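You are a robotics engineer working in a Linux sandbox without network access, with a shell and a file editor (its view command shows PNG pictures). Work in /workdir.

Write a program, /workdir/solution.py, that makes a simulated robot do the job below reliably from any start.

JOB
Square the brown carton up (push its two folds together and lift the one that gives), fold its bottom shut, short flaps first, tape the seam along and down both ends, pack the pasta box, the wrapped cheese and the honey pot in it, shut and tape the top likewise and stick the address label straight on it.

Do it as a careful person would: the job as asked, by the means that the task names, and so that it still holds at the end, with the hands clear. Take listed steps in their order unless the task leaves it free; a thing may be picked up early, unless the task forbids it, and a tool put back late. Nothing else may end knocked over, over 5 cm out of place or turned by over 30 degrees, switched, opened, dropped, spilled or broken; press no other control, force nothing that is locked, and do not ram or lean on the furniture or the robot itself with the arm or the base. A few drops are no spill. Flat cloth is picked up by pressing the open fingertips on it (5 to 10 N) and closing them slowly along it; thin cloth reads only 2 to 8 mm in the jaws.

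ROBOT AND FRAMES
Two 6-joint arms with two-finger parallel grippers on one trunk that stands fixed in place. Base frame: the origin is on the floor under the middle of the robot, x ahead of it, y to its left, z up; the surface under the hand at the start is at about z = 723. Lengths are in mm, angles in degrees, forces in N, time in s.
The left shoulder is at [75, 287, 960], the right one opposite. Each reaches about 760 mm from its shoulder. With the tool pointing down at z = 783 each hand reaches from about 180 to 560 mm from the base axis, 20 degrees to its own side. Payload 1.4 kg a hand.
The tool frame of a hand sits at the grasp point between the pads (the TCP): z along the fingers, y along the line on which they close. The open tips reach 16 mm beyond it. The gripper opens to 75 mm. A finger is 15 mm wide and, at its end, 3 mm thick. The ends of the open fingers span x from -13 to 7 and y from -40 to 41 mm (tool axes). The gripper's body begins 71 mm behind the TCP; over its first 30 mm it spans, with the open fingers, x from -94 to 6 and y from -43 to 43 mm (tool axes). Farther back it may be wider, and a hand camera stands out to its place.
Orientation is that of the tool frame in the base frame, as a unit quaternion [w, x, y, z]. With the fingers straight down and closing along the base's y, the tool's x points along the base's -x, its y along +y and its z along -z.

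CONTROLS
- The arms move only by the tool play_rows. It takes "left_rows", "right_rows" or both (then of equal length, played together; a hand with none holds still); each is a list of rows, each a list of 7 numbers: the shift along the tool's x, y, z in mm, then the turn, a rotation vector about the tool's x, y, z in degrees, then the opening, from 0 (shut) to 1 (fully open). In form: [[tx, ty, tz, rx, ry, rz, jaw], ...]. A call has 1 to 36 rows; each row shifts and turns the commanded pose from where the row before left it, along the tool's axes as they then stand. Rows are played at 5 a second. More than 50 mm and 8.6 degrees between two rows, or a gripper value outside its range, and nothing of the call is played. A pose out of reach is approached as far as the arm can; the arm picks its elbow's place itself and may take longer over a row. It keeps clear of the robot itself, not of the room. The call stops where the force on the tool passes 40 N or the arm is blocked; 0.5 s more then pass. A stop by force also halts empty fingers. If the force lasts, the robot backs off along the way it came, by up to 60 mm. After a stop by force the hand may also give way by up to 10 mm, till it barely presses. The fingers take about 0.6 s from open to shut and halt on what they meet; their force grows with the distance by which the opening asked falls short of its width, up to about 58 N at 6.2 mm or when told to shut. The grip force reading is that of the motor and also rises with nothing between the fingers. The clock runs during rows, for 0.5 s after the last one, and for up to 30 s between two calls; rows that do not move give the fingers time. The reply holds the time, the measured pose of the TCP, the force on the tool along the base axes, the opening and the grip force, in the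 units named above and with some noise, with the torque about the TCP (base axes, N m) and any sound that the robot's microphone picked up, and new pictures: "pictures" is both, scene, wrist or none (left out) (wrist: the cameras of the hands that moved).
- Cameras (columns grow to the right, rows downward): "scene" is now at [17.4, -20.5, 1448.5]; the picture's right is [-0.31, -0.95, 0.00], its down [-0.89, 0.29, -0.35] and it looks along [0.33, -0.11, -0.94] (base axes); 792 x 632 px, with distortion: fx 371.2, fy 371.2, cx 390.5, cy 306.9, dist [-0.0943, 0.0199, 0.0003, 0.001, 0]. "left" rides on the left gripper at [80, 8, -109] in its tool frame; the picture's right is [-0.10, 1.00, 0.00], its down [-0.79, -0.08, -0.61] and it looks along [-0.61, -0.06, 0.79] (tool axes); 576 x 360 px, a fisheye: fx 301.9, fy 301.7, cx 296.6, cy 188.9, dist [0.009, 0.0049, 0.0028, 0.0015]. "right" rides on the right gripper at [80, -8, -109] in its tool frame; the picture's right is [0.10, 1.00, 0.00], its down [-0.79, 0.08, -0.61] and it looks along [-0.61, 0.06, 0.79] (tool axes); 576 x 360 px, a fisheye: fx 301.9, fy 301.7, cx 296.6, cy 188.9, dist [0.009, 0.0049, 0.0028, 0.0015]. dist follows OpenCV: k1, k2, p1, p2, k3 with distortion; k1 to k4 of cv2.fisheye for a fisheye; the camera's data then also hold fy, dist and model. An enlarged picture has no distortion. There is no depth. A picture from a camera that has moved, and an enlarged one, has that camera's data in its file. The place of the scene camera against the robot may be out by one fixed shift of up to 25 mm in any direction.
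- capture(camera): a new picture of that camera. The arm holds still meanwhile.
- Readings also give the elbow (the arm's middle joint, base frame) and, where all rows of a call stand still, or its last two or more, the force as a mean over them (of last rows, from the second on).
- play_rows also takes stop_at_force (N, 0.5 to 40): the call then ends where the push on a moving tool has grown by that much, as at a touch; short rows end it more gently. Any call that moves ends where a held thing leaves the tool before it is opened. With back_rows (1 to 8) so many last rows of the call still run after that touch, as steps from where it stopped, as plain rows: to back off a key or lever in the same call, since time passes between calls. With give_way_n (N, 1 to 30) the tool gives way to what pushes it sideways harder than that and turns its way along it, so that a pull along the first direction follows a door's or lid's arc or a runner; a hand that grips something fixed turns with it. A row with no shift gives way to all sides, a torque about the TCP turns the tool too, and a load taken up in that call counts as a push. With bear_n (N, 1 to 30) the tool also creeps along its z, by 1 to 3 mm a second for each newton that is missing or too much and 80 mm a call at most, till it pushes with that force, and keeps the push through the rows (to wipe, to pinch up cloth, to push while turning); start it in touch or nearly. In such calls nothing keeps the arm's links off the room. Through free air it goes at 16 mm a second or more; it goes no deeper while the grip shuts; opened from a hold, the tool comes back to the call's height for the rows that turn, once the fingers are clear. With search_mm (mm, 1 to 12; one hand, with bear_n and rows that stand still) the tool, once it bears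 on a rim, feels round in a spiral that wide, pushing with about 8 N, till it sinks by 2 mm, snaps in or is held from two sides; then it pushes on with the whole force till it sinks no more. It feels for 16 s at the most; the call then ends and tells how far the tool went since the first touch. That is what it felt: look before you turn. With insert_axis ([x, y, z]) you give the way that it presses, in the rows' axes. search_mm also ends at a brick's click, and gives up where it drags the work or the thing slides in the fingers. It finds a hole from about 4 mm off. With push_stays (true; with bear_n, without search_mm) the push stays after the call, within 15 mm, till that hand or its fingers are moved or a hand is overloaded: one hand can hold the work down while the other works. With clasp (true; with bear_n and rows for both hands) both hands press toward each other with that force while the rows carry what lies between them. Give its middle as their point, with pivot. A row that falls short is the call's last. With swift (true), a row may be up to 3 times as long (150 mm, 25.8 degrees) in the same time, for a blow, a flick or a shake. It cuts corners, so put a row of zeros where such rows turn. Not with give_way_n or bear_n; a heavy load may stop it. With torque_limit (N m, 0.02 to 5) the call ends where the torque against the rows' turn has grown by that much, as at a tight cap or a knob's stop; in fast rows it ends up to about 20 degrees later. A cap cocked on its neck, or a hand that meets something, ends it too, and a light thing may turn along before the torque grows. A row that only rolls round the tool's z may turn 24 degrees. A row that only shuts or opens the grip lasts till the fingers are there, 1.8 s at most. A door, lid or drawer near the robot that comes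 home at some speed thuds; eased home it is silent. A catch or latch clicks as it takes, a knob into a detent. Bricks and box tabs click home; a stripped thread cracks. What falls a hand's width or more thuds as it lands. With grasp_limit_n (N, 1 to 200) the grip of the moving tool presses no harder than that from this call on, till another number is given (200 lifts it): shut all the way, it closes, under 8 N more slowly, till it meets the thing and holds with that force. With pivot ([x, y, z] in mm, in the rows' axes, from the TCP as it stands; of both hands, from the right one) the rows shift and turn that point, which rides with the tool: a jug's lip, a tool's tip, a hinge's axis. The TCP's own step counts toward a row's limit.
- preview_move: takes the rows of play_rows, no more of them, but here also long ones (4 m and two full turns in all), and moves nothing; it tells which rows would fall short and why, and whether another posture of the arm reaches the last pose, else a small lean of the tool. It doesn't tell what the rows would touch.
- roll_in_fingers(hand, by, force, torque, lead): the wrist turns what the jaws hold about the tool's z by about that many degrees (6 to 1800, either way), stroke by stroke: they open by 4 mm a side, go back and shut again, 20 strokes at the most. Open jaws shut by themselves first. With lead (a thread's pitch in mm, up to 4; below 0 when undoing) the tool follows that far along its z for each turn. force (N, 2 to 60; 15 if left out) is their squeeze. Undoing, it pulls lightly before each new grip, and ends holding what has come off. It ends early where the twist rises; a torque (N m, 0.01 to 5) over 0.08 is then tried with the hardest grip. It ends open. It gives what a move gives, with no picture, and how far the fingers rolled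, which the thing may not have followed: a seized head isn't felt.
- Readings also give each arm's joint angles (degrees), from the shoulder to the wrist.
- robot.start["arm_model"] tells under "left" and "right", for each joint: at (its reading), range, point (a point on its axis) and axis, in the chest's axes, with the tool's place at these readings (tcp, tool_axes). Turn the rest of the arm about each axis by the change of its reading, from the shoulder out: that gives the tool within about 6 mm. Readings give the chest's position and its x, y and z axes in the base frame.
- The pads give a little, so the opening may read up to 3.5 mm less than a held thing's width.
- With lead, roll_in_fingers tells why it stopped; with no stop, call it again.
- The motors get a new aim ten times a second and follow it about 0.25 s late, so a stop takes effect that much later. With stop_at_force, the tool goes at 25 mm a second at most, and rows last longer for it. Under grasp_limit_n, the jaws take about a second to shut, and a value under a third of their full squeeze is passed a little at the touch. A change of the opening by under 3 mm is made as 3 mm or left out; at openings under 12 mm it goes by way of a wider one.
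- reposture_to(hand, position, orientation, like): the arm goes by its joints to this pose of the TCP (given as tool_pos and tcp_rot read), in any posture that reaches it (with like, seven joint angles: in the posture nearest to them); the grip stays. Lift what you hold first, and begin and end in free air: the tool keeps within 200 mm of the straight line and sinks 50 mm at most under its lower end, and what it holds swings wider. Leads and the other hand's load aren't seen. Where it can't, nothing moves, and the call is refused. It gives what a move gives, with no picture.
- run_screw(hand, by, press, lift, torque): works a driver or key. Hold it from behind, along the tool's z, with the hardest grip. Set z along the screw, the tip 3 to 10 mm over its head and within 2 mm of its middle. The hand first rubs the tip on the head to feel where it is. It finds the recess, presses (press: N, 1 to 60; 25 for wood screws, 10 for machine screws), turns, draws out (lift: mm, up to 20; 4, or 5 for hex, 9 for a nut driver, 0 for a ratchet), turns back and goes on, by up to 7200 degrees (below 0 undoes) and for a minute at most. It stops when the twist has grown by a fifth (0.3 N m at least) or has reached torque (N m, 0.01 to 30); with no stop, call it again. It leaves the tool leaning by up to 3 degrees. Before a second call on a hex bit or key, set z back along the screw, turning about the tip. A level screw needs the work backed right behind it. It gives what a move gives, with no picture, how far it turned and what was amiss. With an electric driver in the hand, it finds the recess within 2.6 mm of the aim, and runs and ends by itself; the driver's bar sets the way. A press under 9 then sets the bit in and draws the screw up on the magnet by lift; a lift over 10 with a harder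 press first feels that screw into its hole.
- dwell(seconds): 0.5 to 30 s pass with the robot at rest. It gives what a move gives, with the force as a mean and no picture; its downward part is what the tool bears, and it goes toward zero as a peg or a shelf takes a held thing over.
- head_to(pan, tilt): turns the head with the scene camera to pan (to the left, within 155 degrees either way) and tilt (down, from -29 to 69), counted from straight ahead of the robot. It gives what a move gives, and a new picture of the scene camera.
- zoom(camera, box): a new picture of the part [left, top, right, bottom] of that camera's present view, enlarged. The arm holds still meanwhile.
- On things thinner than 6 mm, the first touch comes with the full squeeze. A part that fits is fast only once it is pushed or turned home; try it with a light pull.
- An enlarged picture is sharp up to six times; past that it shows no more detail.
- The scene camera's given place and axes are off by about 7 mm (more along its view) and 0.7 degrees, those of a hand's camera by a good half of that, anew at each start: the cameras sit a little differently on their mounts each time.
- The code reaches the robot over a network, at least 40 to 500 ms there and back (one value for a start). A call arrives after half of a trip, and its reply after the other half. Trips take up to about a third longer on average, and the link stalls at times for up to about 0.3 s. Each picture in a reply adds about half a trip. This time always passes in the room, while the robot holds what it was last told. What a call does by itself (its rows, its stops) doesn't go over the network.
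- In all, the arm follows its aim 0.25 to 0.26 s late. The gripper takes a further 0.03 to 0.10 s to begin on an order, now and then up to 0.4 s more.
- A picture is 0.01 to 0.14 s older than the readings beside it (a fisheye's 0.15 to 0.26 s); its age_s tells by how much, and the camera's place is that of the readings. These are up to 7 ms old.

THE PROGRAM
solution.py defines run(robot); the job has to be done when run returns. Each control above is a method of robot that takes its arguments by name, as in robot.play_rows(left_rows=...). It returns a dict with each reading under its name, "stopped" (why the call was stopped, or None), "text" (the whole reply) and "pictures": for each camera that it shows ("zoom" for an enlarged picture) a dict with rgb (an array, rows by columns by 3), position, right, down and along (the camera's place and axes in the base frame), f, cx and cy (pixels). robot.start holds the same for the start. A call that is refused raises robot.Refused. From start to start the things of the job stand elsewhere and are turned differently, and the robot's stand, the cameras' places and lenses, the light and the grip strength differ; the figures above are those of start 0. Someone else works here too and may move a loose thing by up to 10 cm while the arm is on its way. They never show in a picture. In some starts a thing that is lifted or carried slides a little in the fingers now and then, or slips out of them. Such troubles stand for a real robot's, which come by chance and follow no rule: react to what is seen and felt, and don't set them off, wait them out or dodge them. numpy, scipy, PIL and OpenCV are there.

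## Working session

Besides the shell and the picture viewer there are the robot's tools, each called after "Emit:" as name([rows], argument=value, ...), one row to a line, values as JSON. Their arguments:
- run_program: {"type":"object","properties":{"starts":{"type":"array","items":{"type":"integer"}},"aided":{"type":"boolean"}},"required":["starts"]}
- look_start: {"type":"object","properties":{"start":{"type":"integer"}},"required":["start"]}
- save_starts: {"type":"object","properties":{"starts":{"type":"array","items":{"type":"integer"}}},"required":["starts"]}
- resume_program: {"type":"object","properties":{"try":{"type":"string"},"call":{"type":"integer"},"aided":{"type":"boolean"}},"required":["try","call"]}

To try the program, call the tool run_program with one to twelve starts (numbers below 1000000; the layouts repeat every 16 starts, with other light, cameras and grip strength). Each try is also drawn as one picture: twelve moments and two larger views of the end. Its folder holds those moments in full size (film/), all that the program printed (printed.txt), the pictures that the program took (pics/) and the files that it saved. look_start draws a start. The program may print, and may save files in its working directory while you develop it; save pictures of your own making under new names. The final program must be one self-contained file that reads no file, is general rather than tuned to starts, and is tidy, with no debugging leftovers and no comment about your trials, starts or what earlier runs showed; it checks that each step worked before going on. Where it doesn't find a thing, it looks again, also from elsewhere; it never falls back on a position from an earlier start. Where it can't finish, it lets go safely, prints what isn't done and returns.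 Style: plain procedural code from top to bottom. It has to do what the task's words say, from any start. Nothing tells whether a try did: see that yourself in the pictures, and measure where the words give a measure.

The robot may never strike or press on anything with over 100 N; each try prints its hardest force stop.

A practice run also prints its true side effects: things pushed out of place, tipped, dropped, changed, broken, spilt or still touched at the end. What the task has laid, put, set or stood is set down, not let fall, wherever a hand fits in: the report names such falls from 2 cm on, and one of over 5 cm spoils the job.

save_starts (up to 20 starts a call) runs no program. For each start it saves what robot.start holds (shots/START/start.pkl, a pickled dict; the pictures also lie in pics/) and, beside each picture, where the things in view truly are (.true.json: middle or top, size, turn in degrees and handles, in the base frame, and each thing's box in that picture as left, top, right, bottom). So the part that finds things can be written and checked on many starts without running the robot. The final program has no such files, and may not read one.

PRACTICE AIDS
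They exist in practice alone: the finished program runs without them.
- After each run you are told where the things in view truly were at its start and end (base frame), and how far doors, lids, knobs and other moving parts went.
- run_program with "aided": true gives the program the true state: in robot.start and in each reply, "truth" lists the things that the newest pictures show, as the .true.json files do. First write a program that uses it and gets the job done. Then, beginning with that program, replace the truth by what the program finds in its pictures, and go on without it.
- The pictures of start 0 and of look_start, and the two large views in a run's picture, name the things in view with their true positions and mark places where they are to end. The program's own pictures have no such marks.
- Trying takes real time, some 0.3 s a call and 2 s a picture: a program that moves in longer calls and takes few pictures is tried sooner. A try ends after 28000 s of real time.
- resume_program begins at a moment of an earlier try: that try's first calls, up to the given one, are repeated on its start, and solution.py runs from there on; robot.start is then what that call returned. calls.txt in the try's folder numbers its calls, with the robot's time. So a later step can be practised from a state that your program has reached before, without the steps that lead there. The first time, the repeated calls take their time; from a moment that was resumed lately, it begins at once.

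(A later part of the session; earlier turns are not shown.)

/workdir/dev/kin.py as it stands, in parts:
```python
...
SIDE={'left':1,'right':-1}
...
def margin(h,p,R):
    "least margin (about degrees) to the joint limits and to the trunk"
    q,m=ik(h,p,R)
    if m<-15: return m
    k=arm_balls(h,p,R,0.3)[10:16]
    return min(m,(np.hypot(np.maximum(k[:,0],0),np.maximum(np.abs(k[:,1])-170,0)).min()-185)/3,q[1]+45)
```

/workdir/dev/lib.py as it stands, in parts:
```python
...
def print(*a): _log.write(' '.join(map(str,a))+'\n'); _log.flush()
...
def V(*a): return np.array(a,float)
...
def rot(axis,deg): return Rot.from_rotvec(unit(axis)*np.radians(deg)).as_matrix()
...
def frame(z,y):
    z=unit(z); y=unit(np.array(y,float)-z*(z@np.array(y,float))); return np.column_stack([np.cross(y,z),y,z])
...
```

```bash
cd /workdir/dev; for f in b.py m.py off.py gunlib.py cl.py t19.py t10.py t27.py su.py fold.py t28.py; do echo "#### $f"; cat $f; done
```

```text
>=15, x450>=25, x550>=45 (less with roll 30-60 toward the middle).
#### b.py
#!/usr/bin/env python3
"b.py step.py [try mark]: builds solution.py"
import sys,pickle,base64,glob
st='STATE=None\n'
if len(sys.argv)>2:
    f=glob.glob(f'/workdir/runs/{sys.argv[2]}*/**/mark_{sys.argv[3]}.pkl',recursive=True)[0]
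    raw=open(f,'rb').read(); print(f,'call',pickle.loads(raw)['n'])
    st=f'import base64\nSTATE=pickle.loads(base64.b64decode({base64.b64encode(raw)!r}))\n'
d='/workdir/dev/'
open('/workdir/solution.py','w').write(open(d+'kin.py').read()+open(d+'lib.py').read()+st+''.join(open(d+f+'.py').read() for f in sys.argv[1].replace('.py','').split(',')))
#### m.py
#!/usr/bin/env python3
"m.py try pattern [cols] [width]: montage into /workdir/pics/m.png"
import sys,glob,os
from PIL import Image,ImageDraw
d=glob.glob(f'/workdir/runs/{sys.argv[1]}*')[0]
fs=[f for p in sys.argv[2].split(',') for f in sorted(glob.glob(d+'/'+p))]
cols=int(sys.argv[3]) if len(sys.argv)>3 else 3; w=int(sys.argv[4]) if len(sys.argv)>4 else 500
if not fs: Image.new('RGB',(20,20)).save('/workdir/pics/m.png'); print('none'); sys.exit()
ims=[Image.open(f).convert('RGB') for f in fs]; ims=[i.resize((w,int(i.height*w/i.width)),Image.LANCZOS) for i in ims]
g=float(os.environ.get('G',0.75)); ims=[i.point(lambda v:int(255*(v/255)**g)) for i in ims]
rows=[ims[i:i+cols] for i in range(0,len(ims),cols)]; H=sum(max(i.height for i in r) for r in rows)
o=Image.new('RGB',(cols*w,H)); y=0; k=0
for r in rows:
    for j,i in enumerate(r):
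        o.paste(i,(j*w,y)); ImageDraw.Draw(o).text((j*w+3,y+3),os.path.basename(fs[k])[:-4],fill=(255,255,0)); k+=1
    y+=max(i.height for i in r)
o.save('/workdir/pics/m.png'); print(len(fs),o.size)
#### off.py
"offline helpers"
import os,glob,json,sys
os.chdir('/workdir/dev')
exec(open('kin.py').read()); exec(open('lib.py').read().replace("_log=open('log.txt','w')\n","").replace("def print(*a): _log.write(' '.join(map(str,a))+'\\n'); _log.flush()\n",""))
def load(tr,name):
    f=glob.glob(f'/workdir/runs/{tr}*/pics/{name}*.png')[0]
    c=json.load(open(f[:-4]+'.json')); c={k:(np.array(v,float) if isinstance(v,list) else v) for k,v in c.items()}
    c['rgb']=cv2.imread(f)[:,:,::-1].copy(); return c
def ortho(c,o,ax,ay,w,h,res,grid=20,g=0.7):
    "o: middle; ax: picture right; ay: picture down"
    u,v=np.meshgrid((np.arange(int(w/res))+.5)*res-w/2,(np.arange(int(h/res))+.5)*res-h/2)
    P=np.array(o,float)+u[...,None]*ax+v[...,None]*ay; m=project(c,P).astype(np.float32)
    im=cv2.remap(c['rgb'],m[...,0],m[...,1],cv2.INTER_CUBIC); im=(255*(im/255.)**g).astype(np.uint8)
    if grid:
        ov=im.copy()
        for a in np.arange(-(w//2//grid)*grid,w/2,grid):
            x=int((a+w/2)/res); cv2.line(ov,(x,0),(x,9999),(0,255,255),1); cv2.putText(im,f'{a:.0f}',(x+1,10),0,0.35,(255,255,0)); cv2.putText(ov,f'{a:.0f}',(x+1,10),0,0.35,(255,255,0))
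        for a in np.arange(-(h//2//grid)*grid,h/2,grid):
            y=int((a+h/2)/res); cv2.line(ov,(0,y),(9999,y),(0,255,255),1); cv2.putText(im,f'{a:.0f}',(1,y-1),0,0.35,(255,255,0)); cv2.putText(ov,f'{a:.0f}',(1,y-1),0,0.35,(255,255,0))
        im=cv2.addWeighted(im,0.7,ov,0.3,0)
    return im
def out(ims,axis=0): cv2.imwrite('/workdir/pics/m.png',np.concatenate(ims,axis)[:,:,::-1])
def orient(h,pitch,roll,spin): return down(0,pitch,-SIDE[h]*roll)@rot(Z,-SIDE[h]*spin)
def search(h,ways,jaw=0,fy=0,P=range(-20,75,5),Rl=range(-10,65,5),Sp=range(-120,121,15),top=6,skip=12,wm=1.5,cap=25):
    "ways: list of (tip place, boxes)"
    res=[]
    for pi in P:
        for ro in Rl:
            for sp in Sp:
                R=orient(h,pi,ro,sp); m=min(margin(h,tipto(t,R,fy),R) for t,b in ways)
                if m<2: continue
                c=(999,)
                for t,b in ways[::-1]:
                    c=min(c,clearance(h,tipto(t,R,fy),R,jaw,b,skip),key=lambda e:e[0])
                    if c[0]<0: break
                res.append((min(m*wm,c[0],cap)+0.01*(m+c[0]),pi,ro,sp,round(m),c))
    res.sort(key=lambda e:-e[0])
    for r in res[:top]: print('   pitch %d roll %d spin %d margin %d'%r[1:5],r[5])
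#### gunlib.py
ROLLER=V(234.5,-34,0)
def take_gun(al=40,at=35):
    H=T('red tape gun','handles')[0]; G=rot(Z,TRUTH['red tape gun']['yaw'])
    Rg=rot(Y,-al)@DOWN; g=V(at,0,-3); p=H+G@g; R=G@Rg
    play({'right':[(p+Z*120,R,0.7),(p+Z*40,R,0.7)]}); go('right',p,mm=12); settle({'right':p})
    go('right',jaw=0); play({'right':[(),()]}); show('grip','right')
    S['gun']=(G.T@(pos('right')-H)-ROLLER,G.T@ori('right')); S['gunhome']=(pos('right'),ori('right'))
    go('right',p+Z*220,mm=15); show('up','right'); print(TRUTH['red tape gun'])
def gunpose(P,yaw,psi):
    t=rot(Z,yaw)@X; c,s=np.cos(np.radians(psi)),np.sin(np.radians(psi)); xg=-(c*Z+s*t); yg=-(c*t-s*Z); G=np.column_stack([xg,yg,np.cross(xg,yg)])
    return (np.array(P,float)+G@S['gun'][0],G@S['gun'][1],0)
def roller():
    G=ori('right')@S['gun'][1].T
    return pos('right')-G@S['gun'][0]
def true_gun(h='right'):
    snap('scene'); e=TRUTH['red tape gun']; H=np.array(e['handles'][0],float); d=unit(np.array(e['centre'])-H); G=ori(h)@S['gun'][1].T
    a=G@unit(V(93.4,17.5,0)); G=Rot.from_rotvec(np.cross(a,d)).as_matrix()@G
    return H+G@ROLLER,G
def others():
    for k,e in TRUTH.items():
        if not any(w in k for w in('flap','wall','pasta','cheese','honey','label','inside','tape gun')): print('   NEW',e)
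#### cl.py
def clasp(h,c,half,d,beta=35,yaw=0,jaw=1.0):
    s=SIDE[h]; dd=rot(Y,d)@X; z=-s*Y*np.cos(np.radians(beta))+dd*np.sin(np.radians(beta))
    R=frame(z,np.cross(Y,dd))
    if R[:,0]@(-s*Y)<0: R=R@rot(Z,180)
    W=rot(Z,yaw); R=W@R
    return (c+W@Y*s*half-R@V(7,0,16),R,jaw)
def both(f,*argsets,**k): return play({h:[f(h,*a) for a in argsets] for h in SIDE},**k)
def look(n,P=V(440,0,830),half=300): keep(n,zoom_at('scene',snap('scene'),P,half))
#### t19.py
def main():
    call('head_to',pan=0,tilt=60)
    C,u=tflat(); v=np.cross(Z,u); C[2]=723; yaw=np.degrees(np.arctan2(u[1],u[0]))
    RL,RR=down(yaw,0,-25),down(yaw,0,15)
    def L(a,z): return (tipto(C+v*a+Z*z-u*10,RL),RL,0)
    def Rr(a,z): return (tipto(C+v*a+Z*z-u*10,RR,-37.5),RR,1)
    rt=lambda:tip('right',-37.5)-C
    hi=lambda w:(w[0]+Z*90,rot(v,-20)@w[1],w[2])
    play({'left':[hi(L(132,25)),L(132,25),L(132,12)],'right':[hi(Rr(-292,25)),Rr(-292,25),Rr(-292,12)]})
    touch('left',-Z,30); touch('right',-Z,30); zl,zr=tip('left')[2]-723,rt()[2]; al=(tip('left')-C)@v
    print('touch %.1f %.1f'%(zl,zr))
    def st(k): print(k,'l %.1f %.1f r %.1f %.1f'%((tip('left')-C)@v,tip('left')[2]-723-zl,rt()@v,rt()[2]-zr),'tilt',tilt_of('left',v),tilt_of('right',v),'F %.0f %.0f'%(force('left')@v,force('right')@v),'ang',lw(),((tflat()[0]-C)@np.column_stack([u,v,Z])),T('back wall')[2])
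    def push(F,a,z,**k):
        p,R,j=Rr(a,z); pl=L(al,zl)[0]
        return play({'right':[(*lean('right',p,R,v*F,C+v*a+Z*z),j)],'left':[(*lean('left',pl,RL,-v*F*0.8-Z*(5+F*0.3),C+v*al),0)]},**k)
    a=-272
    for hgt in (5,7,8.5,10,11.5):
        push(0,a-(7 if hgt>5 else 20),zr+hgt+2,mm=8); settle({'right':Rr(a-7,zr+hgt)[0]},3,Z); dz=CMD['right'][0][2]-pos('right')[2]
        push(7,a+(0 if hgt>5 else 8),zr+hgt+dz*0.5,mm=5); st(f'h{hgt}'); a=rt()@v
        r=push(29,a+5,zr+hgt+dz,mm=8); st('  F')
        if abs(force('right')@v)<12 and lw()<4: raise Abort('lost')
        if r['stopped']: continue
        push(29,a+5,zr+hgt+dz+22,mm=5); st('  up')
        if lw()>4: break
        push(10,a,zr+hgt+dz,mm=8)
#### t10.py
def run(rb):
    begin(rb,STATE)
    def geo():
        global C,u,v,yaw
        C=T('front bottom flap','pivot'); u=unit(np.cross(T('front bottom flap','axis'),Z)); C=C+u*51; v=np.cross(Z,u); C[2]=723; yaw=np.degrees(np.arctan2(u[1],u[0]))
    geo(); print(C,u)
    G=32
    def F(th,inn,steep=None):
        R=down(yaw,0,32); t=np.radians(th); f=C-v*(120+160*np.cos(t))+Z*(4+160*np.sin(t)); d=unit(C+v*120+Z*4-f)
        if steep: d=v*np.cos(np.radians(steep))-Z*np.sin(np.radians(steep))
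        # lower tip lies on the right wall (or the corner on its face), upper tip on the back wall
        dz=G*np.sin(np.radians(32)); lo=f+Z*(4-dz)+v*(dz/np.tan(np.radians(max(th,58))))-v*4
        return (tipto(lo+d*inn,R,-G/2),R,G/75)
    def L(a,z,rl): R=down(yaw,0,-rl); return (tipto(C+v*a+Z*z,R),R,0)
    go('left',*L(122,-3,50))
    th0=lw(); p,R,j=F(th0,-20); play({'right':[(p+Z*15,R,j),(p,R,j),F(th0,8)]},mm=15)
    for th in (45,60,75,90,100):
        go('right',*F(th,20),mm=10); print(th,'tips',tip('left'),tip('right'),'F',force('left'),force('right'),'ang',lw(),T('front bottom flap','pivot'))
    keep('a0',zoom_at('scene',snap('scene'),C,300))
    go('right',*F(100,15,60),mm=10); print(lw(),force('right'))
    play({'left':[L(150,8,50),L(260,100,45)]},mm=15); print(lw(),force('right'),T('front bottom flap','pivot'))
    mark('a100')
    for th in (110,120,130,135,140):
        go('right',*F(th,12,60),mm=10); print(th,'tips',tip('right'),'F',force('right'),'ang',lw(),T('front bottom flap','pivot'))
    keep('a1',zoom_at('scene',snap('scene'),C,300))
    for th in (120,110,100,90,80):
        go('right',*F(th,-5,60),mm=10); print(th,'back',tip('right'),'F',force('right'),'ang',lw(),T('front bottom flap','pivot'))
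    go('right',CMD['right'][0]+Z*40); go('right',CMD['right'][0]-v*100); print(lw()); call('dwell',seconds=20); print(lw())
    keep('a2',zoom_at('scene',snap('scene'),C,300))
    mark('end')
#### t27.py
def main():
    call('head_to',pan=0,tilt=58); h='right'
    C=T('front bottom flap','pivot'); u=unit(np.cross(T('front bottom flap','axis'),Z)); C=C+u*51; v=np.cross(Z,u); C[2]=723; yaw=np.degrees(np.arctan2(u[1],u[0]))
    G=32
    def F(th,inn,steep=None):
        R=down(yaw,0,32); t=np.radians(th); f=C-v*(120+160*np.cos(t))+Z*(4+160*np.sin(t)); d=v*np.cos(np.radians(steep))-Z*np.sin(np.radians(steep))
        dz=G*np.sin(np.radians(32)); lo=f+Z*(4-dz)+v*(dz/np.tan(np.radians(max(th,58))))-v*4
        return (tipto(lo+d*inn,R,-G/2),R,G/75)
    play({h:[F(th,12,60) for th in (100,110,120,130,135)]},mm=10); call('dwell',seconds=14)
    play({h:[F(th,-5,60) for th in (130,120,110,100,90,80,70)]},mm=10); snap('scene'); flaps()
    go(h,CMD[h][0]+Z*60)
    R=down(0,20,0); N=lambda x,z:(tipto(V(x,35,z),R),R,1)
    play({h:[(V(300,-100,1000),R,1),N(290,930),N(290,862)]}); play({h:[N(368,862)]},mm=10); play({h:[N(350,862),N(340,930)]}); snap('scene'); flaps()
    b=T('back wall'); ax=T('back bottom flap','axis'); yaw=np.degrees(np.arctan2(ax[0],-ax[1])); sh=-160*np.cos(np.radians(lw())); c=b-rot(Z,yaw)@V(0,sh/2,80); print(c,yaw)
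    W,W2,F=stand_path(c,yaw,V(430,0,0),0,psi=60,dip=25,shear=sh/2)
    p,R,j=W[0]; play({h:[(p+V(-10,0,40),R,j),W[0]]}); play({h:W[1:2]},mm=12)
    play({h:W[2:]},mm=6,deg=3,grasp_limit_n=30); play({h:W2},mm=15,deg=4); play({h:[F]},mm=5)
    go(h,jaw=0.4); p,R=CMD[h]; play({h:[(p-R[:,2]*30+Z*35,R),(p-R[:,2]*120+V(-40,0,30),R)]})
    go(h,V(400,-230,1020),orient(h,20,30),0); snap('scene'); flaps()
    mark('up')
    both_short('bottom',(0,14,30,60,90,110,130))
    mark('short')
#### su.py
def stand_path(c,yaw0,end,yaw1,off=0,psi=65,dip=15,depth=28,shear=0):
    "c: middle of the lying tube; yaw0: heading of its axis; end: middle of where it is to stand"
    def pose(t,yaw,mid,g,up=0,deep=depth,loose=0):
        A=rot(Z,yaw)@rot(Y,t); o=V(mid[0],mid[1],723+131*np.sin(np.radians(t))+84*np.cos(np.radians(t))+up)
        R=A@rot(Y,loose)@frame(rot(Z,psi)@X,-Z)
        return (o+A@V(-131+deep,off+shear*(1-t/90),82)-R@V(3,0,16),R,g/75)
    a=rot(Z,yaw0)@X; m=c+a*(131-156*np.cos(np.radians(dip+32.7)))
    p,R,j=pose(0,yaw0,c,50,0,depth,dip)
    W=[(p-R[:,2]*(depth+14)/np.cos(np.radians(psi))/np.cos(np.radians(dip))*1.0,R,j),(p,R,j),pose(dip/2,yaw0,(c+m)/2,20,0,depth,dip/2),pose(dip*0.7,yaw0,c+(m-c)*0.7,0,0,depth,dip*0.3)]
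    W2=[pose(t,yaw0+(yaw1-yaw0)*(t-dip)/(90-dip),m+(end-m)*min(1,(t-dip)/50),0,30) for t in np.linspace(dip,90,7)]
    return W,W2,pose(90,yaw1,end,0,0)
#### fold.py
def orient(h,pitch,roll,spin=0,yaw=0): return down(yaw,pitch,-SIDE[h]*roll)@rot(Z,-SIDE[h]*spin)
def hinges(end):
    "hinge middles near, far, left, right of the flaps that are up"
    snap('scene'); P=[T(f'{k} {end} flap','pivot') for k in('left','right','front','back')]
    s=sorted(P[:2],key=lambda p:p[0]); l=sorted(P[2:],key=lambda p:-p[1]); return s[0],s[1],l[0],l[1]
def arc(P,i,t,r): t=np.radians(t); return P+(Z*np.cos(t)+i*np.sin(t))*r+(Z*np.sin(t)-i*np.cos(t))*2
def short_flap(end,far,h='right',top=106):
    n,f,l,r=hinges(end); P=f if far else n; i=unit((n-f) if far else (f-n)); yaw=np.degrees(np.arctan2((f-n)[1],(f-n)[0]))
    W=[]
    for t,rad in ((-15,125),(-18,72),(0,68),(15,63),(30,59),(45,57),(60,56),(75,56),(90,56),(top,56)):
        R=orient(h,np.interp(t,[0,100],[45,27] if far else [12,8]),15 if far else 10,0,yaw); W.append((tipto(arc(P,i,t,rad),R),R,0))
    play({h:W[:2]})
    for k in (4,6,9):
        play({h:W[k-2:k+1] if k<9 else W[7:]},mm=8); snap('scene'); print('  ',k,'tip',tip(h)-P,'F',force(h),'moved',(hinges(end)[1 if far else 0]-P)); flaps()
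    settle({h:W[-1][0]}); look('s%d'%far); flaps()
    R=orient(h,40 if far else 22,15,0,yaw); play({h:[(W[-1][0]+Z*50,),(tipto(P+i*70+Z*115,R),R,0)]}); snap('scene'); flaps()
def both_short(end,tops,hold=25):
    snap('scene'); P=sorted([T(f'{k} {end} flap','pivot') for k in('left','right')],key=lambda p:-p[1]); v=unit(P[0]-P[1]); yaw=np.degrees(np.arctan2(-v[0],v[1])); print(P,yaw)
    H={'left':(P[0],-v),'right':(P[1],v)}
    def A(h,t,rad=None):
        R=orient(h,12,np.interp(t,[10,80,115,155],[5,30,30,15]),-90,yaw); P=arc(*H[h],t,rad or np.interp(t,[-20,25,60,120,150],[62,56,60,58,54])); n=unit(arc(*H[h],t+1,60)-arc(*H[h],t,60))
        return (*lean(h,tipto(P,R),R,n*np.interp(t,[-10,40],[0,4]),P),0)
    play({h:[(lambda w:(w[0]+Z*50+Y*SIDE[h]*40,orient(h,15,25,-70,yaw),0))(A(h,-35,70)),A(h,-35,70)] for h in SIDE}); t0=-26
    for top in tops:
        r=play({h:[A(h,t) for t in range(t0,top+1,2)] for h in SIDE},mm=12); t0=top
        look(f'b{top:03}'); print(top,'F',force('left'),force('right'),T(f'front {end} flap','pivot'),tip('left')-P[0],tip('right')-P[1]); flaps()
        if r['stopped'] or abs(lw()-90)>25: raise Abort('flap')
    call('dwell',seconds=hold); snap('scene'); flaps()
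    play({h:[A(h,t) for t in range(top,40,-15)]+[(A(h,45)[0]+Z*80,)] for h in SIDE},mm=15); look('c'); print('  free'); flaps()
def both_long(end,tops,hold=20,dx=0):
    n,f,l,r=hinges(end); a=unit(f-n); yaw=np.degrees(np.arctan2(a[1],a[0])); v=np.cross(Z,a); mid=(l+r)/2+a*dx
    H={'left':(l-a*((l-mid)@a),-v),'right':(r-a*((r-mid)@a),v)}
    def A(h,t):
        R=orient(h,10,np.interp(t,[10,75],[35,45]),-20,yaw); return (tipto(arc(*H[h],t,np.interp(t,[-20,20,60],[66,64,62])),R),R,0)
    play({h:[(lambda w:(w[0]+Z*50+Y*SIDE[h]*40,orient(h,15,35,-20,yaw),0))(A(h,-35)),A(h,-35)] for h in SIDE}); t0=-26
    for top in tops:
        r=play({h:[A(h,t) for t in range(t0,top+1,2)] for h in SIDE},mm=12); t0=top
        look(f'l{top:03}'); print(top,'F',force('left'),force('right'),T(f'front {end} flap','pivot'),tip('left')-H['left'][0],tip('right')-H['right'][0]); flaps()
        if r['stopped'] or abs(lw()-90)>25: raise Abort('flap')
    settle({h:A(h,top)[0] for h in SIDE}); call('dwell',seconds=hold); snap('scene'); flaps()
    play({h:[A(h,t) for t in range(top,40,-15)]+[(A(h,45)[0]+Z*40+Y*SIDE[h]*100,)] for h in SIDE},mm=15); look('m'); print('  free'); flaps()
#### t28.py
def main():
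    h='right'; both_short('bottom',(60,110,140,156))
    play({'left':[(V(400,250,1030),orient('left',20,30,-40),0)],'right':[(V(430,-200,1040),orient(h,10,45,-60),0)]}); snap('scene')
    b,f=T('back bottom flap','pivot'),T('front bottom flap','pivot'); c=(b+f)/2; yaw=np.degrees(np.arctan2((b-f)[1],(b-f)[0]))
    def P(c,yaw,up,g,back=0):
        A=rot(Z,yaw)@rot(Y,90); R=A@frame(rot(Z,60)@X,-Z); return (c+rot(Z,yaw)@V(82,0,52+up)-R@V(3,0,16+back),R,g/75)
    play({h:[P(c,yaw,10,40,80),P(c,yaw,0,40)]},mm=15); go(h,jaw=0,grasp_limit_n=30)
    e=V(440,0,c[2])
    play({h:[P(c,yaw,20,0)]+[P(c+(e-c)*k/6,yaw+(-90-yaw)*k/6,20,0) for k in range(1,7)]},mm=15,deg=4); play({h:[P(e,-90,0,0)]},mm=5)
    play({h:[P(e,-90,0,35),P(e,-90,20,35,90)]},mm=15); go(h,V(400,-230,1020),orient(h,20,30,-40),0)
    snap('scene'); flaps(); print(hinges('bottom'))
    mark('x')
    both_long('bottom',(14,40,70,90))
    mark('long')
```

```bash
cd /workdir/dev; for f in t29.py t32.py t33.py t35.py t36.py; do echo "#### $f"; cat $f; done; ls ../runs | tail -20
```

```text
#### t29.py
def main():
    h='right'; n,f,l,r=hinges('bottom'); c=(l+r)/2; a=unit(f-n); yaw=np.degrees(np.arctan2(a[1],a[0])); c=(n+f)/2; c[2]=l[2]+2; print(c,yaw)
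    go(h,V(380,-300,980),down(0,30,0),0.7); take_gun(40,40)
    R=down(yaw,30,0); L=lambda z:(tipto(c-a*95+Z*z,R),R,1)
    play({'left':[L(110),L(60)]}); play({'left':[L(-8)]},mm=6); show('hold','left'); look('h'); flaps()
    S['lax']=1; play({h:[gunpose(c+a*150+Z*40-Y*200,yaw+175,50),gunpose(c+a*150+Z*40-Y*80,yaw+180,35),gunpose(c+a*150+Z*20,yaw+180,26)]},deg=4)
    P,G=true_gun(); print('roller',P,roller(),c+a*150+Z*20); S['off']=c+a*150+Z*20-P; S['c']=c; S['a']=a; S['yaw']=yaw
    look('g'); mark('above')
    def W(s,z,psi): return gunpose(c+a*s+Z*z+S['off'],yaw+180,psi)
    def st(tag):
        P,G=true_gun(); print(tag,'s,y,z',V((P-c)@a,(P-c)@np.cross(Z,a),P[2]-c[2]),'F',force(h),'carton',T('front bottom flap','pivot')); flaps(); others(); look(tag,P,170)
    S['lax']=1
    play({h:[W(150,-45,14)]},mm=10); st('w0')
    play({h:[W(115,-45,12)]},mm=4); st('w1')
    play({h:[W(115,-10,16)]},mm=4); st('w2')
    play({h:[W(120,0,20),W(105,4,24),W(90,-4,28)]},mm=4); st('w3')
    play({h:[W(50,-6,32)]},mm=4); st('w4')
    mark('top')
#### t32.py
def main():
    h='right'; c,a,yaw=S['c'],S['a'],S['yaw']; S['lax']=1; v=np.cross(Z,a)
    R=rot(a,8)@down(yaw,30,0); L=lambda z,j:(tipto(c-a*95+Z*z,R),R,j)
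    play({'left':[L(-8,1)]},mm=6,deg=2); snap('scene'); flaps()
    if min(TRUTH[k+' bottom flap']['now'] for k in('front','back'))<86: return
    def W(s,z,psi): return gunpose(c+a*s+Z*z+S['off'],yaw+180,psi)
    def st(tag,pic=0):
        P,G=true_gun(); y=(P-c)@v; print(tag,'s,y,z',V((P-c)@a,y,P[2]-c[2]),'psi',round(np.degrees(np.arctan2(G[:,0]@a,-G[2,0]))),'F',force(h),'carton',T('front bottom flap','pivot')); flaps()
        if pic: look(tag,P+a*30,170)
        return y
    play({h:[W(140,-35,18)]},mm=10); st('w0')
    play({h:[W(120,-35,14)]},mm=4); st('w1')
    play({h:[W(120,-10,16)]},mm=4); st('w2')
    play({h:[W(118,6,20),W(105,8,24)]},mm=4); st('w3',1)
    play({h:[W(80,0,28)]},mm=4); S['off']=S['off']-v*st('w4',1)*0.7
    play({h:[W(50,-8,32)]},mm=4); S['off']=S['off']-v*st('w5',1)*0.7
    go('left',CMD['left'][0]+V(-20,0,50)); go('left',V(330,220,1000),down(0,25,-20))
    play({h:[W(10,-12,42)]},mm=4); S['off']=S['off']-v*st('w6',1)*0.7
    play({h:[W(-20,-12,50)]},mm=4); st('w7',1)
    mark('mid')
#### t33.py
def main():
    h='right'; c,a,yaw=S['c'],S['a'],S['yaw']; S['lax']=1; v=np.cross(Z,a)
    def W(s,z,psi): return gunpose(c+a*s+Z*z+S['off'],yaw+180,psi)
    def st(tag,pic=0):
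        P,G=true_gun(); cc=(T('front bottom flap','pivot')+T('back bottom flap','pivot'))/2; aa=T('front bottom flap','axis'); aa=aa*np.sign(aa[0]); y=(P-cc)@np.cross(Z,aa)
        print(tag,'s,y,z',V((P-cc)@aa,y,P[2]-c[2]),'psi',round(np.degrees(np.arctan2(G[:,0]@a,-G[2,0]))),'F',force(h),'carton',cc,aa[1]); flaps()
        if pic: look(tag,P+a*30,170)
        return cc
    R=down(yaw,20,-50); L=lambda s,z=-22:(tipto(c+a*s+Z*z-v*4,R),R,0)
    play({'left':[(V(300,150,930),R,0),L(-140,10),L(-135)]},mm=12)
    play({'left':[L(-40)],h:[W(15,-8,50)]},mm=5); st('a',1)
    play({'left':[L(50)],h:[W(50,-8,50)]},mm=5); cc=st('b',1)
    play({'left':[L(35),(V(400,170,950),R,0)]}); R=down(yaw,35,-45); d=(cc-c)@a; S['off']=S['off']+v*((cc-c)@v)
    L=lambda z:(tipto(cc+v*50-a*20+Z*z,R),R,0)
    play({'left':[L(50),L(-6)]},mm=10); c=c+a*d; S['c']=c; st('c',1)
    mark('end')
    for k,w in enumerate((W(-140,-8,50),W(-150,0,52),W(-146,-14,54),W(-132,-28,54),W(-126,-45,54),W(-126,-62,54),W(-126,-62,42),W(-126,-62,32),W(-170,-50,36))):
        play({h:[w]},mm=4,deg=3); st('d%d'%k,k in(3,8))
    p,R,j=W(-170,40,50); play({h:[(p,R,j),(p-Y*200,R,j)]}); go('left',V(400,220,1000)); look('e',c,200); flaps()
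#### t35.py
def main():
    h='right'; c,a,yaw=S['c'],S['a'],S['yaw']; S['lax']=1; v=np.cross(Z,a)
    def W(s,z,psi): return gunpose(c+a*s+Z*z+S['off'],yaw+180+np.interp(psi,[52,70],[0,4]),psi)
    def st(tag,pic=0):
        P,G=true_gun(); cc=(T('front bottom flap','pivot')+T('back bottom flap','pivot'))/2; aa=T('front bottom flap','axis'); aa=aa*np.sign(aa[0]); y=(P-cc)@np.cross(Z,aa); e=V((P-cc)@aa,y,P[2]-c[2])
        print(tag,e,'psi',round(np.degrees(np.arctan2(G[:,0]@a,-G[2,0]))),'F',force(h),'carton',cc,aa[1])
        if pic: look(tag,P+a*30,170)
        return e
    play({h:[W(-140,-4,52)]},mm=4); st('last')
    R=down(yaw,35,-25)@rot(Z,0); R=frame(R[:,2],np.cross(Z,R[:,2])); L=lambda z:(tipto(c+v*8+a*10+Z*z,R),R,0.8)
    play({'left':[(CMD['left'][0]+Z*50,),L(40),L(-16)]},mm=8); show('hold','left'); flaps()
    for psi in (70,84):
        play({h:[W(-150,10,psi)]},mm=5,deg=3); e=st('free')
        for i in range(2):
            d=V(-146,0,-28)-e; S['off']=S['off']+a*d[0]+v*d[1]+Z*d[2]; play({h:[W(-150,10,psi)]},mm=5); e=st('free')
        for s,z in ((-135,10),(-120,12),(-100,16),(-100,-10),(-100,34),(-100,16)):
            play({h:[W(s,z,psi)]},mm=4); e=st('press'); S['off']=S['off']-v*e[1]*0.6
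        look('p%d'%psi,c-a*100,170); play({h:[W(-150,10,psi)]},mm=5)
    mark('wall')
#### t36.py
def main():
    h='right'; S['lax']=1
    for k in SIDE: CMD[k]=(pos(k),ori(k))
    go(h,CMD[h][0]+V(-70,-20,0),mm=8); go(h,CMD[h][0]+V(30,-200,60)); go('left',CMD['left'][0]+V(-20,20,60)); go('left',V(400,220,1000)); look('e',V(560,0,880),150); flaps()
041_start10
042_start10
043_start10
044_start10
045_start10
046_start10
047_start10
048_start10
049_start10
050_start10
051_start10
052_start10
053_start10
054_start10
055_start10
056_start10
057_start10
058_start10
059_start10
060_start10
```

View /workdir/start0/pics/000_scene.png

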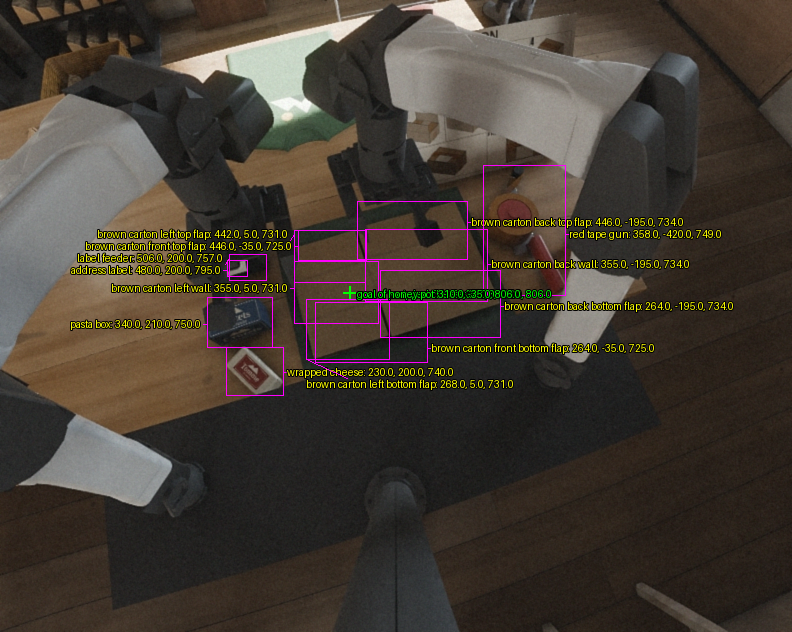

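```bash
cd /workdir/runs; ls 060_start10 060_start10/film 059_start10 058_start10 | head -80; cat 060_start10/log.txt | head -c 1500; cat 058_start10/log.txt | head -c 3500
```

```text
058_start10:
calls.txt
film
film.png
log.txt
mark_wall.pkl
p70.png
p84.png
pics
printed.txt
rec.pkl
solution.py

059_start10:
calls.txt
e.png
film
film.png
log.txt
pics
printed.txt
rec.pkl
solution.py

060_start10:
calls.txt
e.png
film
film.png
log.txt
pics
printed.txt
rec.pkl
solution.py

060_start10/film:
00_570s.png
01_570s.png
02_601s.png
03_601s.png
04_601s.png
05_609s.png
06_609s.png
07_612s.png
08_612s.png
09_612s.png
10_612s.png
11_612s.png
  !! reach right [209.5 -79.8 970.6] [ 28.7 -43.3 182.8 -39.   59.9  92.4] -7.8
  TEXT 321 right hand out of reach, approached as far as the arm can: row 4 (row 4: joint 3 at its end (1 is at the shoulder); short by 4.0 mm and 0.0 degrees)
  TEXT 322 right hand out of reach, approached as far as the arm can: row 9 (row 9: joint 4 at its end (1 is at the shoulder); short by 10.0 mm and 0.0 degrees) | heard: snap
   wall 88.9 | B lrfb 99 98 89 90 | T 1 -0 -1 5
  TEXT 275 heard: rip
last [-132.3    5.3    2.6] psi 52 F [2.3 1.8 1.3] carton [576.  -4. 905.] 0.09
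hold #277 l p [582.4  15.5 911.7] d [ 8.7 -2.1 10.8] dR [-1.  -2.6  0.2] F [-0.1  0.2  5.6] gap 59.7
   wall 88.9 | B lrfb 99 98 89 91 | T 1 -0 -3 6
free [-152.5  -10.9  -27.3] psi 63 F [ 6.1  2.5 -2. ] carton [576.   -4.5 905. ] 0.09
free [-149.5    0.4  -30.2] psi 63 F [-4.8 -4.4 -4.1] carton [576.   -4.5 905. ] 0.09
free [-144.6    0.1  -24.8] psi 64 F [-5.9 -2.7 -4.7] carton [576.   -4.5 905. ] 0.09
press [-140.3    1.4  -35. ] psi 61 F [-8.2 -2.2 -4.2] carton [578.   -4.5 905.5] 0.09
press [-137.8   15.5  -32.3] psi 60 F [-9.7 -3.5 -5.5] carton [588.   -6.5 907.5] 0.13
  TEXT 288 heard: rip
press [-136.3   13.1  -24.4] psi 60 F [-9.2 -1.4 -5.4] carton [609.5  -6.5 906.5] 0.18
press [-137.     5.   -52.3] psi 60 F [-2.3  0.7  0.6] carton [609.   -7.  905.5] 0.19
press [-136.5    6.1   -7.4] psi 60 F [-2.1  2.8 -9.7] carton [609.5  -6.5 906.5] 0.19
press [-137.1    0.5  -21.4] psi 60 F [-2.4  0.3  0.7] carton [609.5  -7.  905.5] 0.19
free [-165.1    2.7  -29.5] psi 76 F [-0.7 -0.8  1.8] carton [603.5  -7.  905. ] 0.19
free [-144.8   -5.4  -27.3] psi 76 F [-6.  -1.1 -0.5] carton [603.5  -7.  905. ] 0.19
free [-146.8    4.1  -27.4] psi 76 F [-3.3 -2.7  0.8] carton [603.5  -7.  905. ] 0.19
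press [-136.2    6.5  -25.2] psi 76 F [-6.5 -2.5 -1. ] carton [605.5  -7.  905. ] 0.19
press [-136.2   11.2  -24.6] psi 76 F [-9.3 -1.8 -2. ] carton [614.   -6.5 906.5] 0.21
press [-137.1    7.4  -16.3] psi 76 F [-10.2  -1.8  -1.2] carton [637.   -3.5 905.5] 0.25
press [-137.9   -1.   -50.1] psi 74 F [-2.2  1.3  1.6] carton [636.   -3.5 905.5] 0.25
press [-129.6   -2.7    7.4] psi 78 F [  1.    0.4 -10.2] carton [633.   -3.5 905. ] 0.26
  TEXT 315 heard: rip
press [-128.6    3.6    5.8] psi 80 F [-2.5 -2.1  4.4] carton [635.   -3.5 905. ] 0.26
MARK wall 320
```

```bash
cd /workdir/dev; python3 m.py 060 'e.png,film/11*,film/05*' 3 560
```

```text
3 (1680, 446)
```

View /workdir/pics/m.png

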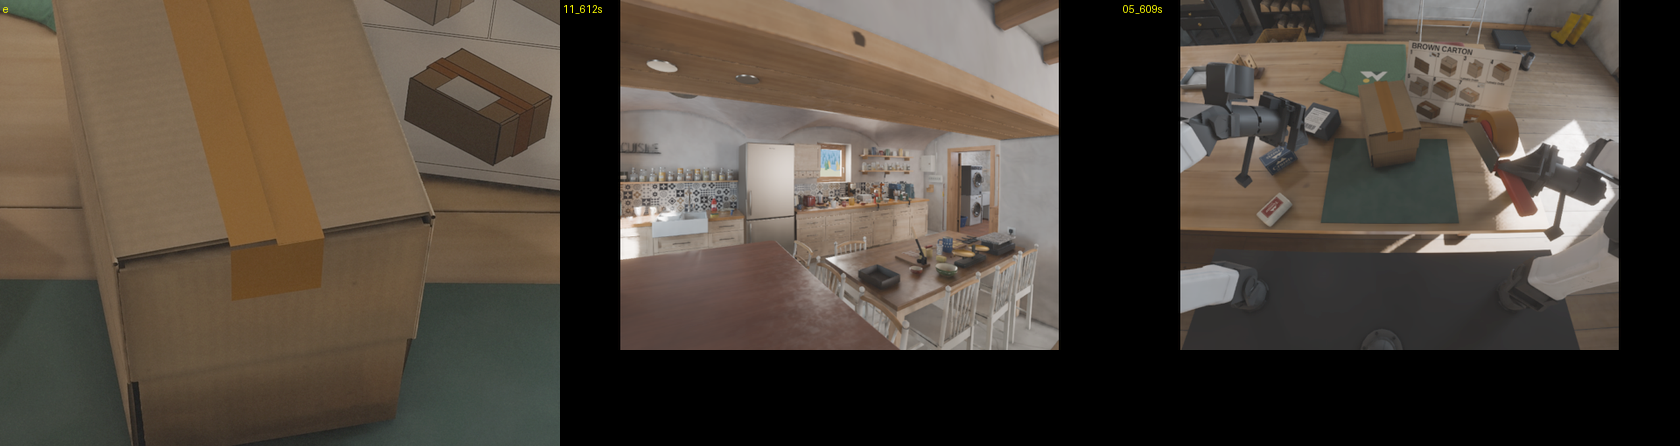

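View /workdir/runs/060_start10/film.png

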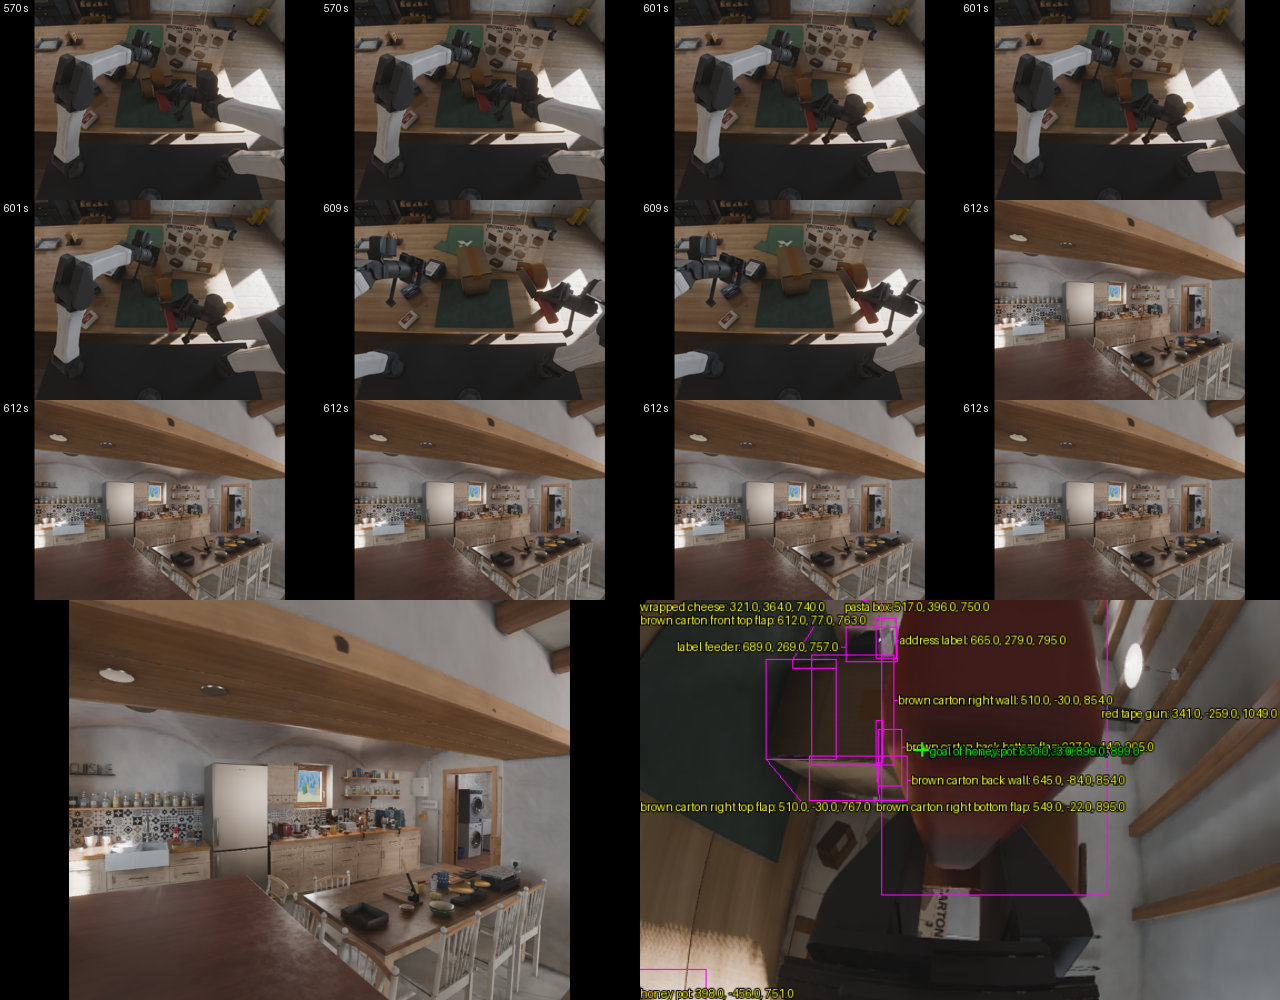

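```bash
cd /workdir/dev
cat > s16.py <<'E'
exec(open('off.py').read())
def cl(h,c,half,d,beta,cam):
    s=SIDE[h]; dd=rot(Y,d)@X; z=-s*Y*np.cos(np.radians(beta))+dd*np.sin(np.radians(beta))
    R=frame(z,np.cross(Y,dd))
    if cam*R[:,0]@(-s*Y)<0: R=R@rot(Z,180)
    return c+Y*s*half-R@V(7 if cam>0 else -9,0,16),R
D=range(-90,181,15)
print(' '*22,*['%4d'%d for d in D])
for c in (V(420,0,850),V(420,0,930),V(500,0,850)):
  for cam in (1,-1):
    for beta in (15,25,35,50):
        print(c.astype(int),'%2d %2d'%(cam,beta),*['%4d'%margin('right',*cl('right',c,82,d,beta,cam)) for d in D])
E
python3 s16.py
```

```text
                        -90  -75  -60  -45  -30  -15    0   15   30   45   60   75   90  105  120  135  150  165  180
[420   0 850]  1 15  -74  -64  -53  -42  -31  -18   -5    8   17   16   15   12   11   10   10   10    9   -8  -28
[420   0 850]  1 25  -80  -71  -62  -52  -40  -27  -12    4   22   20   18   17   16   16   17   17   -1  -19  -36
[420   0 850]  1 35  -81  -74  -67  -58  -48  -35  -19    0   21   20   18   17   17   17   18    7  -11  -29  -46
[420   0 850]  1 50  -80  -76  -72  -66  -58  -46  -29   -6   20   17   16   15   15   16   16   -4  -27  -54  -66
[420   0 850] -1 15  -67  -63  -58  -52  -45  -36  -23   -7   10   20   18   17   14   12   10    9    0  -27  -56
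[420   0 850] -1 25  -70  -67  -63  -59  -53  -43  -29  -10   12   28   30   27   25   22   19    8  -17  -50  -66
[420   0 850] -1 35  -70  -68  -66  -63  -57  -49  -34  -12   15   26   35   39   35   31   21   -3  -38  -52  -67
[420   0 850] -1 50  -65  -68  -67  -66  -61  -53  -36  -10   12   18   29   44   50   32    8  -29  -41  -54  -67
[420   0 930]  1 15  -67  -56  -44  -32  -20   -6    7   17   17   16   15   12   11   10   10   10    1  -17  -36
[420   0 930]  1 25  -75  -65  -55  -43  -30  -15    1   20   22   20   18   17   16   16   17    5  -11  -28  -43
[420   0 930]  1 35  -79  -71  -62  -52  -39  -22   -3   18   22   20   18   17   17   17   14   -3  -21  -37  -52
[420   0 930]  1 50  -80  -76  -70  -62  -50  -34  -10   17   20   17   16   15   15   16    2  -17  -38  -63  -74
[420   0 930] -1 15  -65  -60  -53  -45  -35  -22   -6   12   22   20   18   17   14   12   10    9  -10  -35  -59
[420   0 930] -1 25  -70  -66  -61  -54  -44  -30  -10   13   24   29   30   27   25   22   17   -4  -29  -59  -74
[420   0 930] -1 35  -72  -69  -65  -60  -51  -36  -14   14   16   22   32   39   35   27    6  -18  -47  -61  -75
[420   0 930] -1 50  -71  -71  -68  -64  -57  -42  -16    5    7   15   26   42   37   15   -8  -37  -49  -62  -75
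[500   0 850]  1 15  -58  -48  -37  -26  -15   -2   10   16   16   15   15   14   13   12   11   10  -10  -32  -53
[500   0 850]  1 25  -61  -54  -45  -35  -24  -10    3   20   23   21   20   19   18   18   17   -4  -29  -52  -66
[500   0 850]  1 35  -61  -56  -50  -41  -31  -18   -2   16   23   21   20   19   19   19    7  -21  -40  -53  -67
[500   0 850]  1 50  -55  -57  -55  -49  -40  -27  -10   10   22   19   18   17   17   18   -9  -30  -43  -55  -67
[500   0 850] -1 15  -50  -47  -42  -36  -28  -18   -5    9   20   19   17   16   14   12   11   -6  -31  -48  -67
[500   0 850] -1 25  -50  -50  -48  -43  -35  -25  -11    7   28   31   29   26   24   22    6  -22  -37  -52  -67
[500   0 850] -1 35  -39  -51  -50  -47  -40  -30  -15    5   29   42   41   37   34   22  -12  -26  -42  -55  -68
[500   0 850] -1 50  -41  -48  -52  -50  -45  -35  -18    5   33   43   47   48   38    9  -17  -39  -58  -72  -81
```

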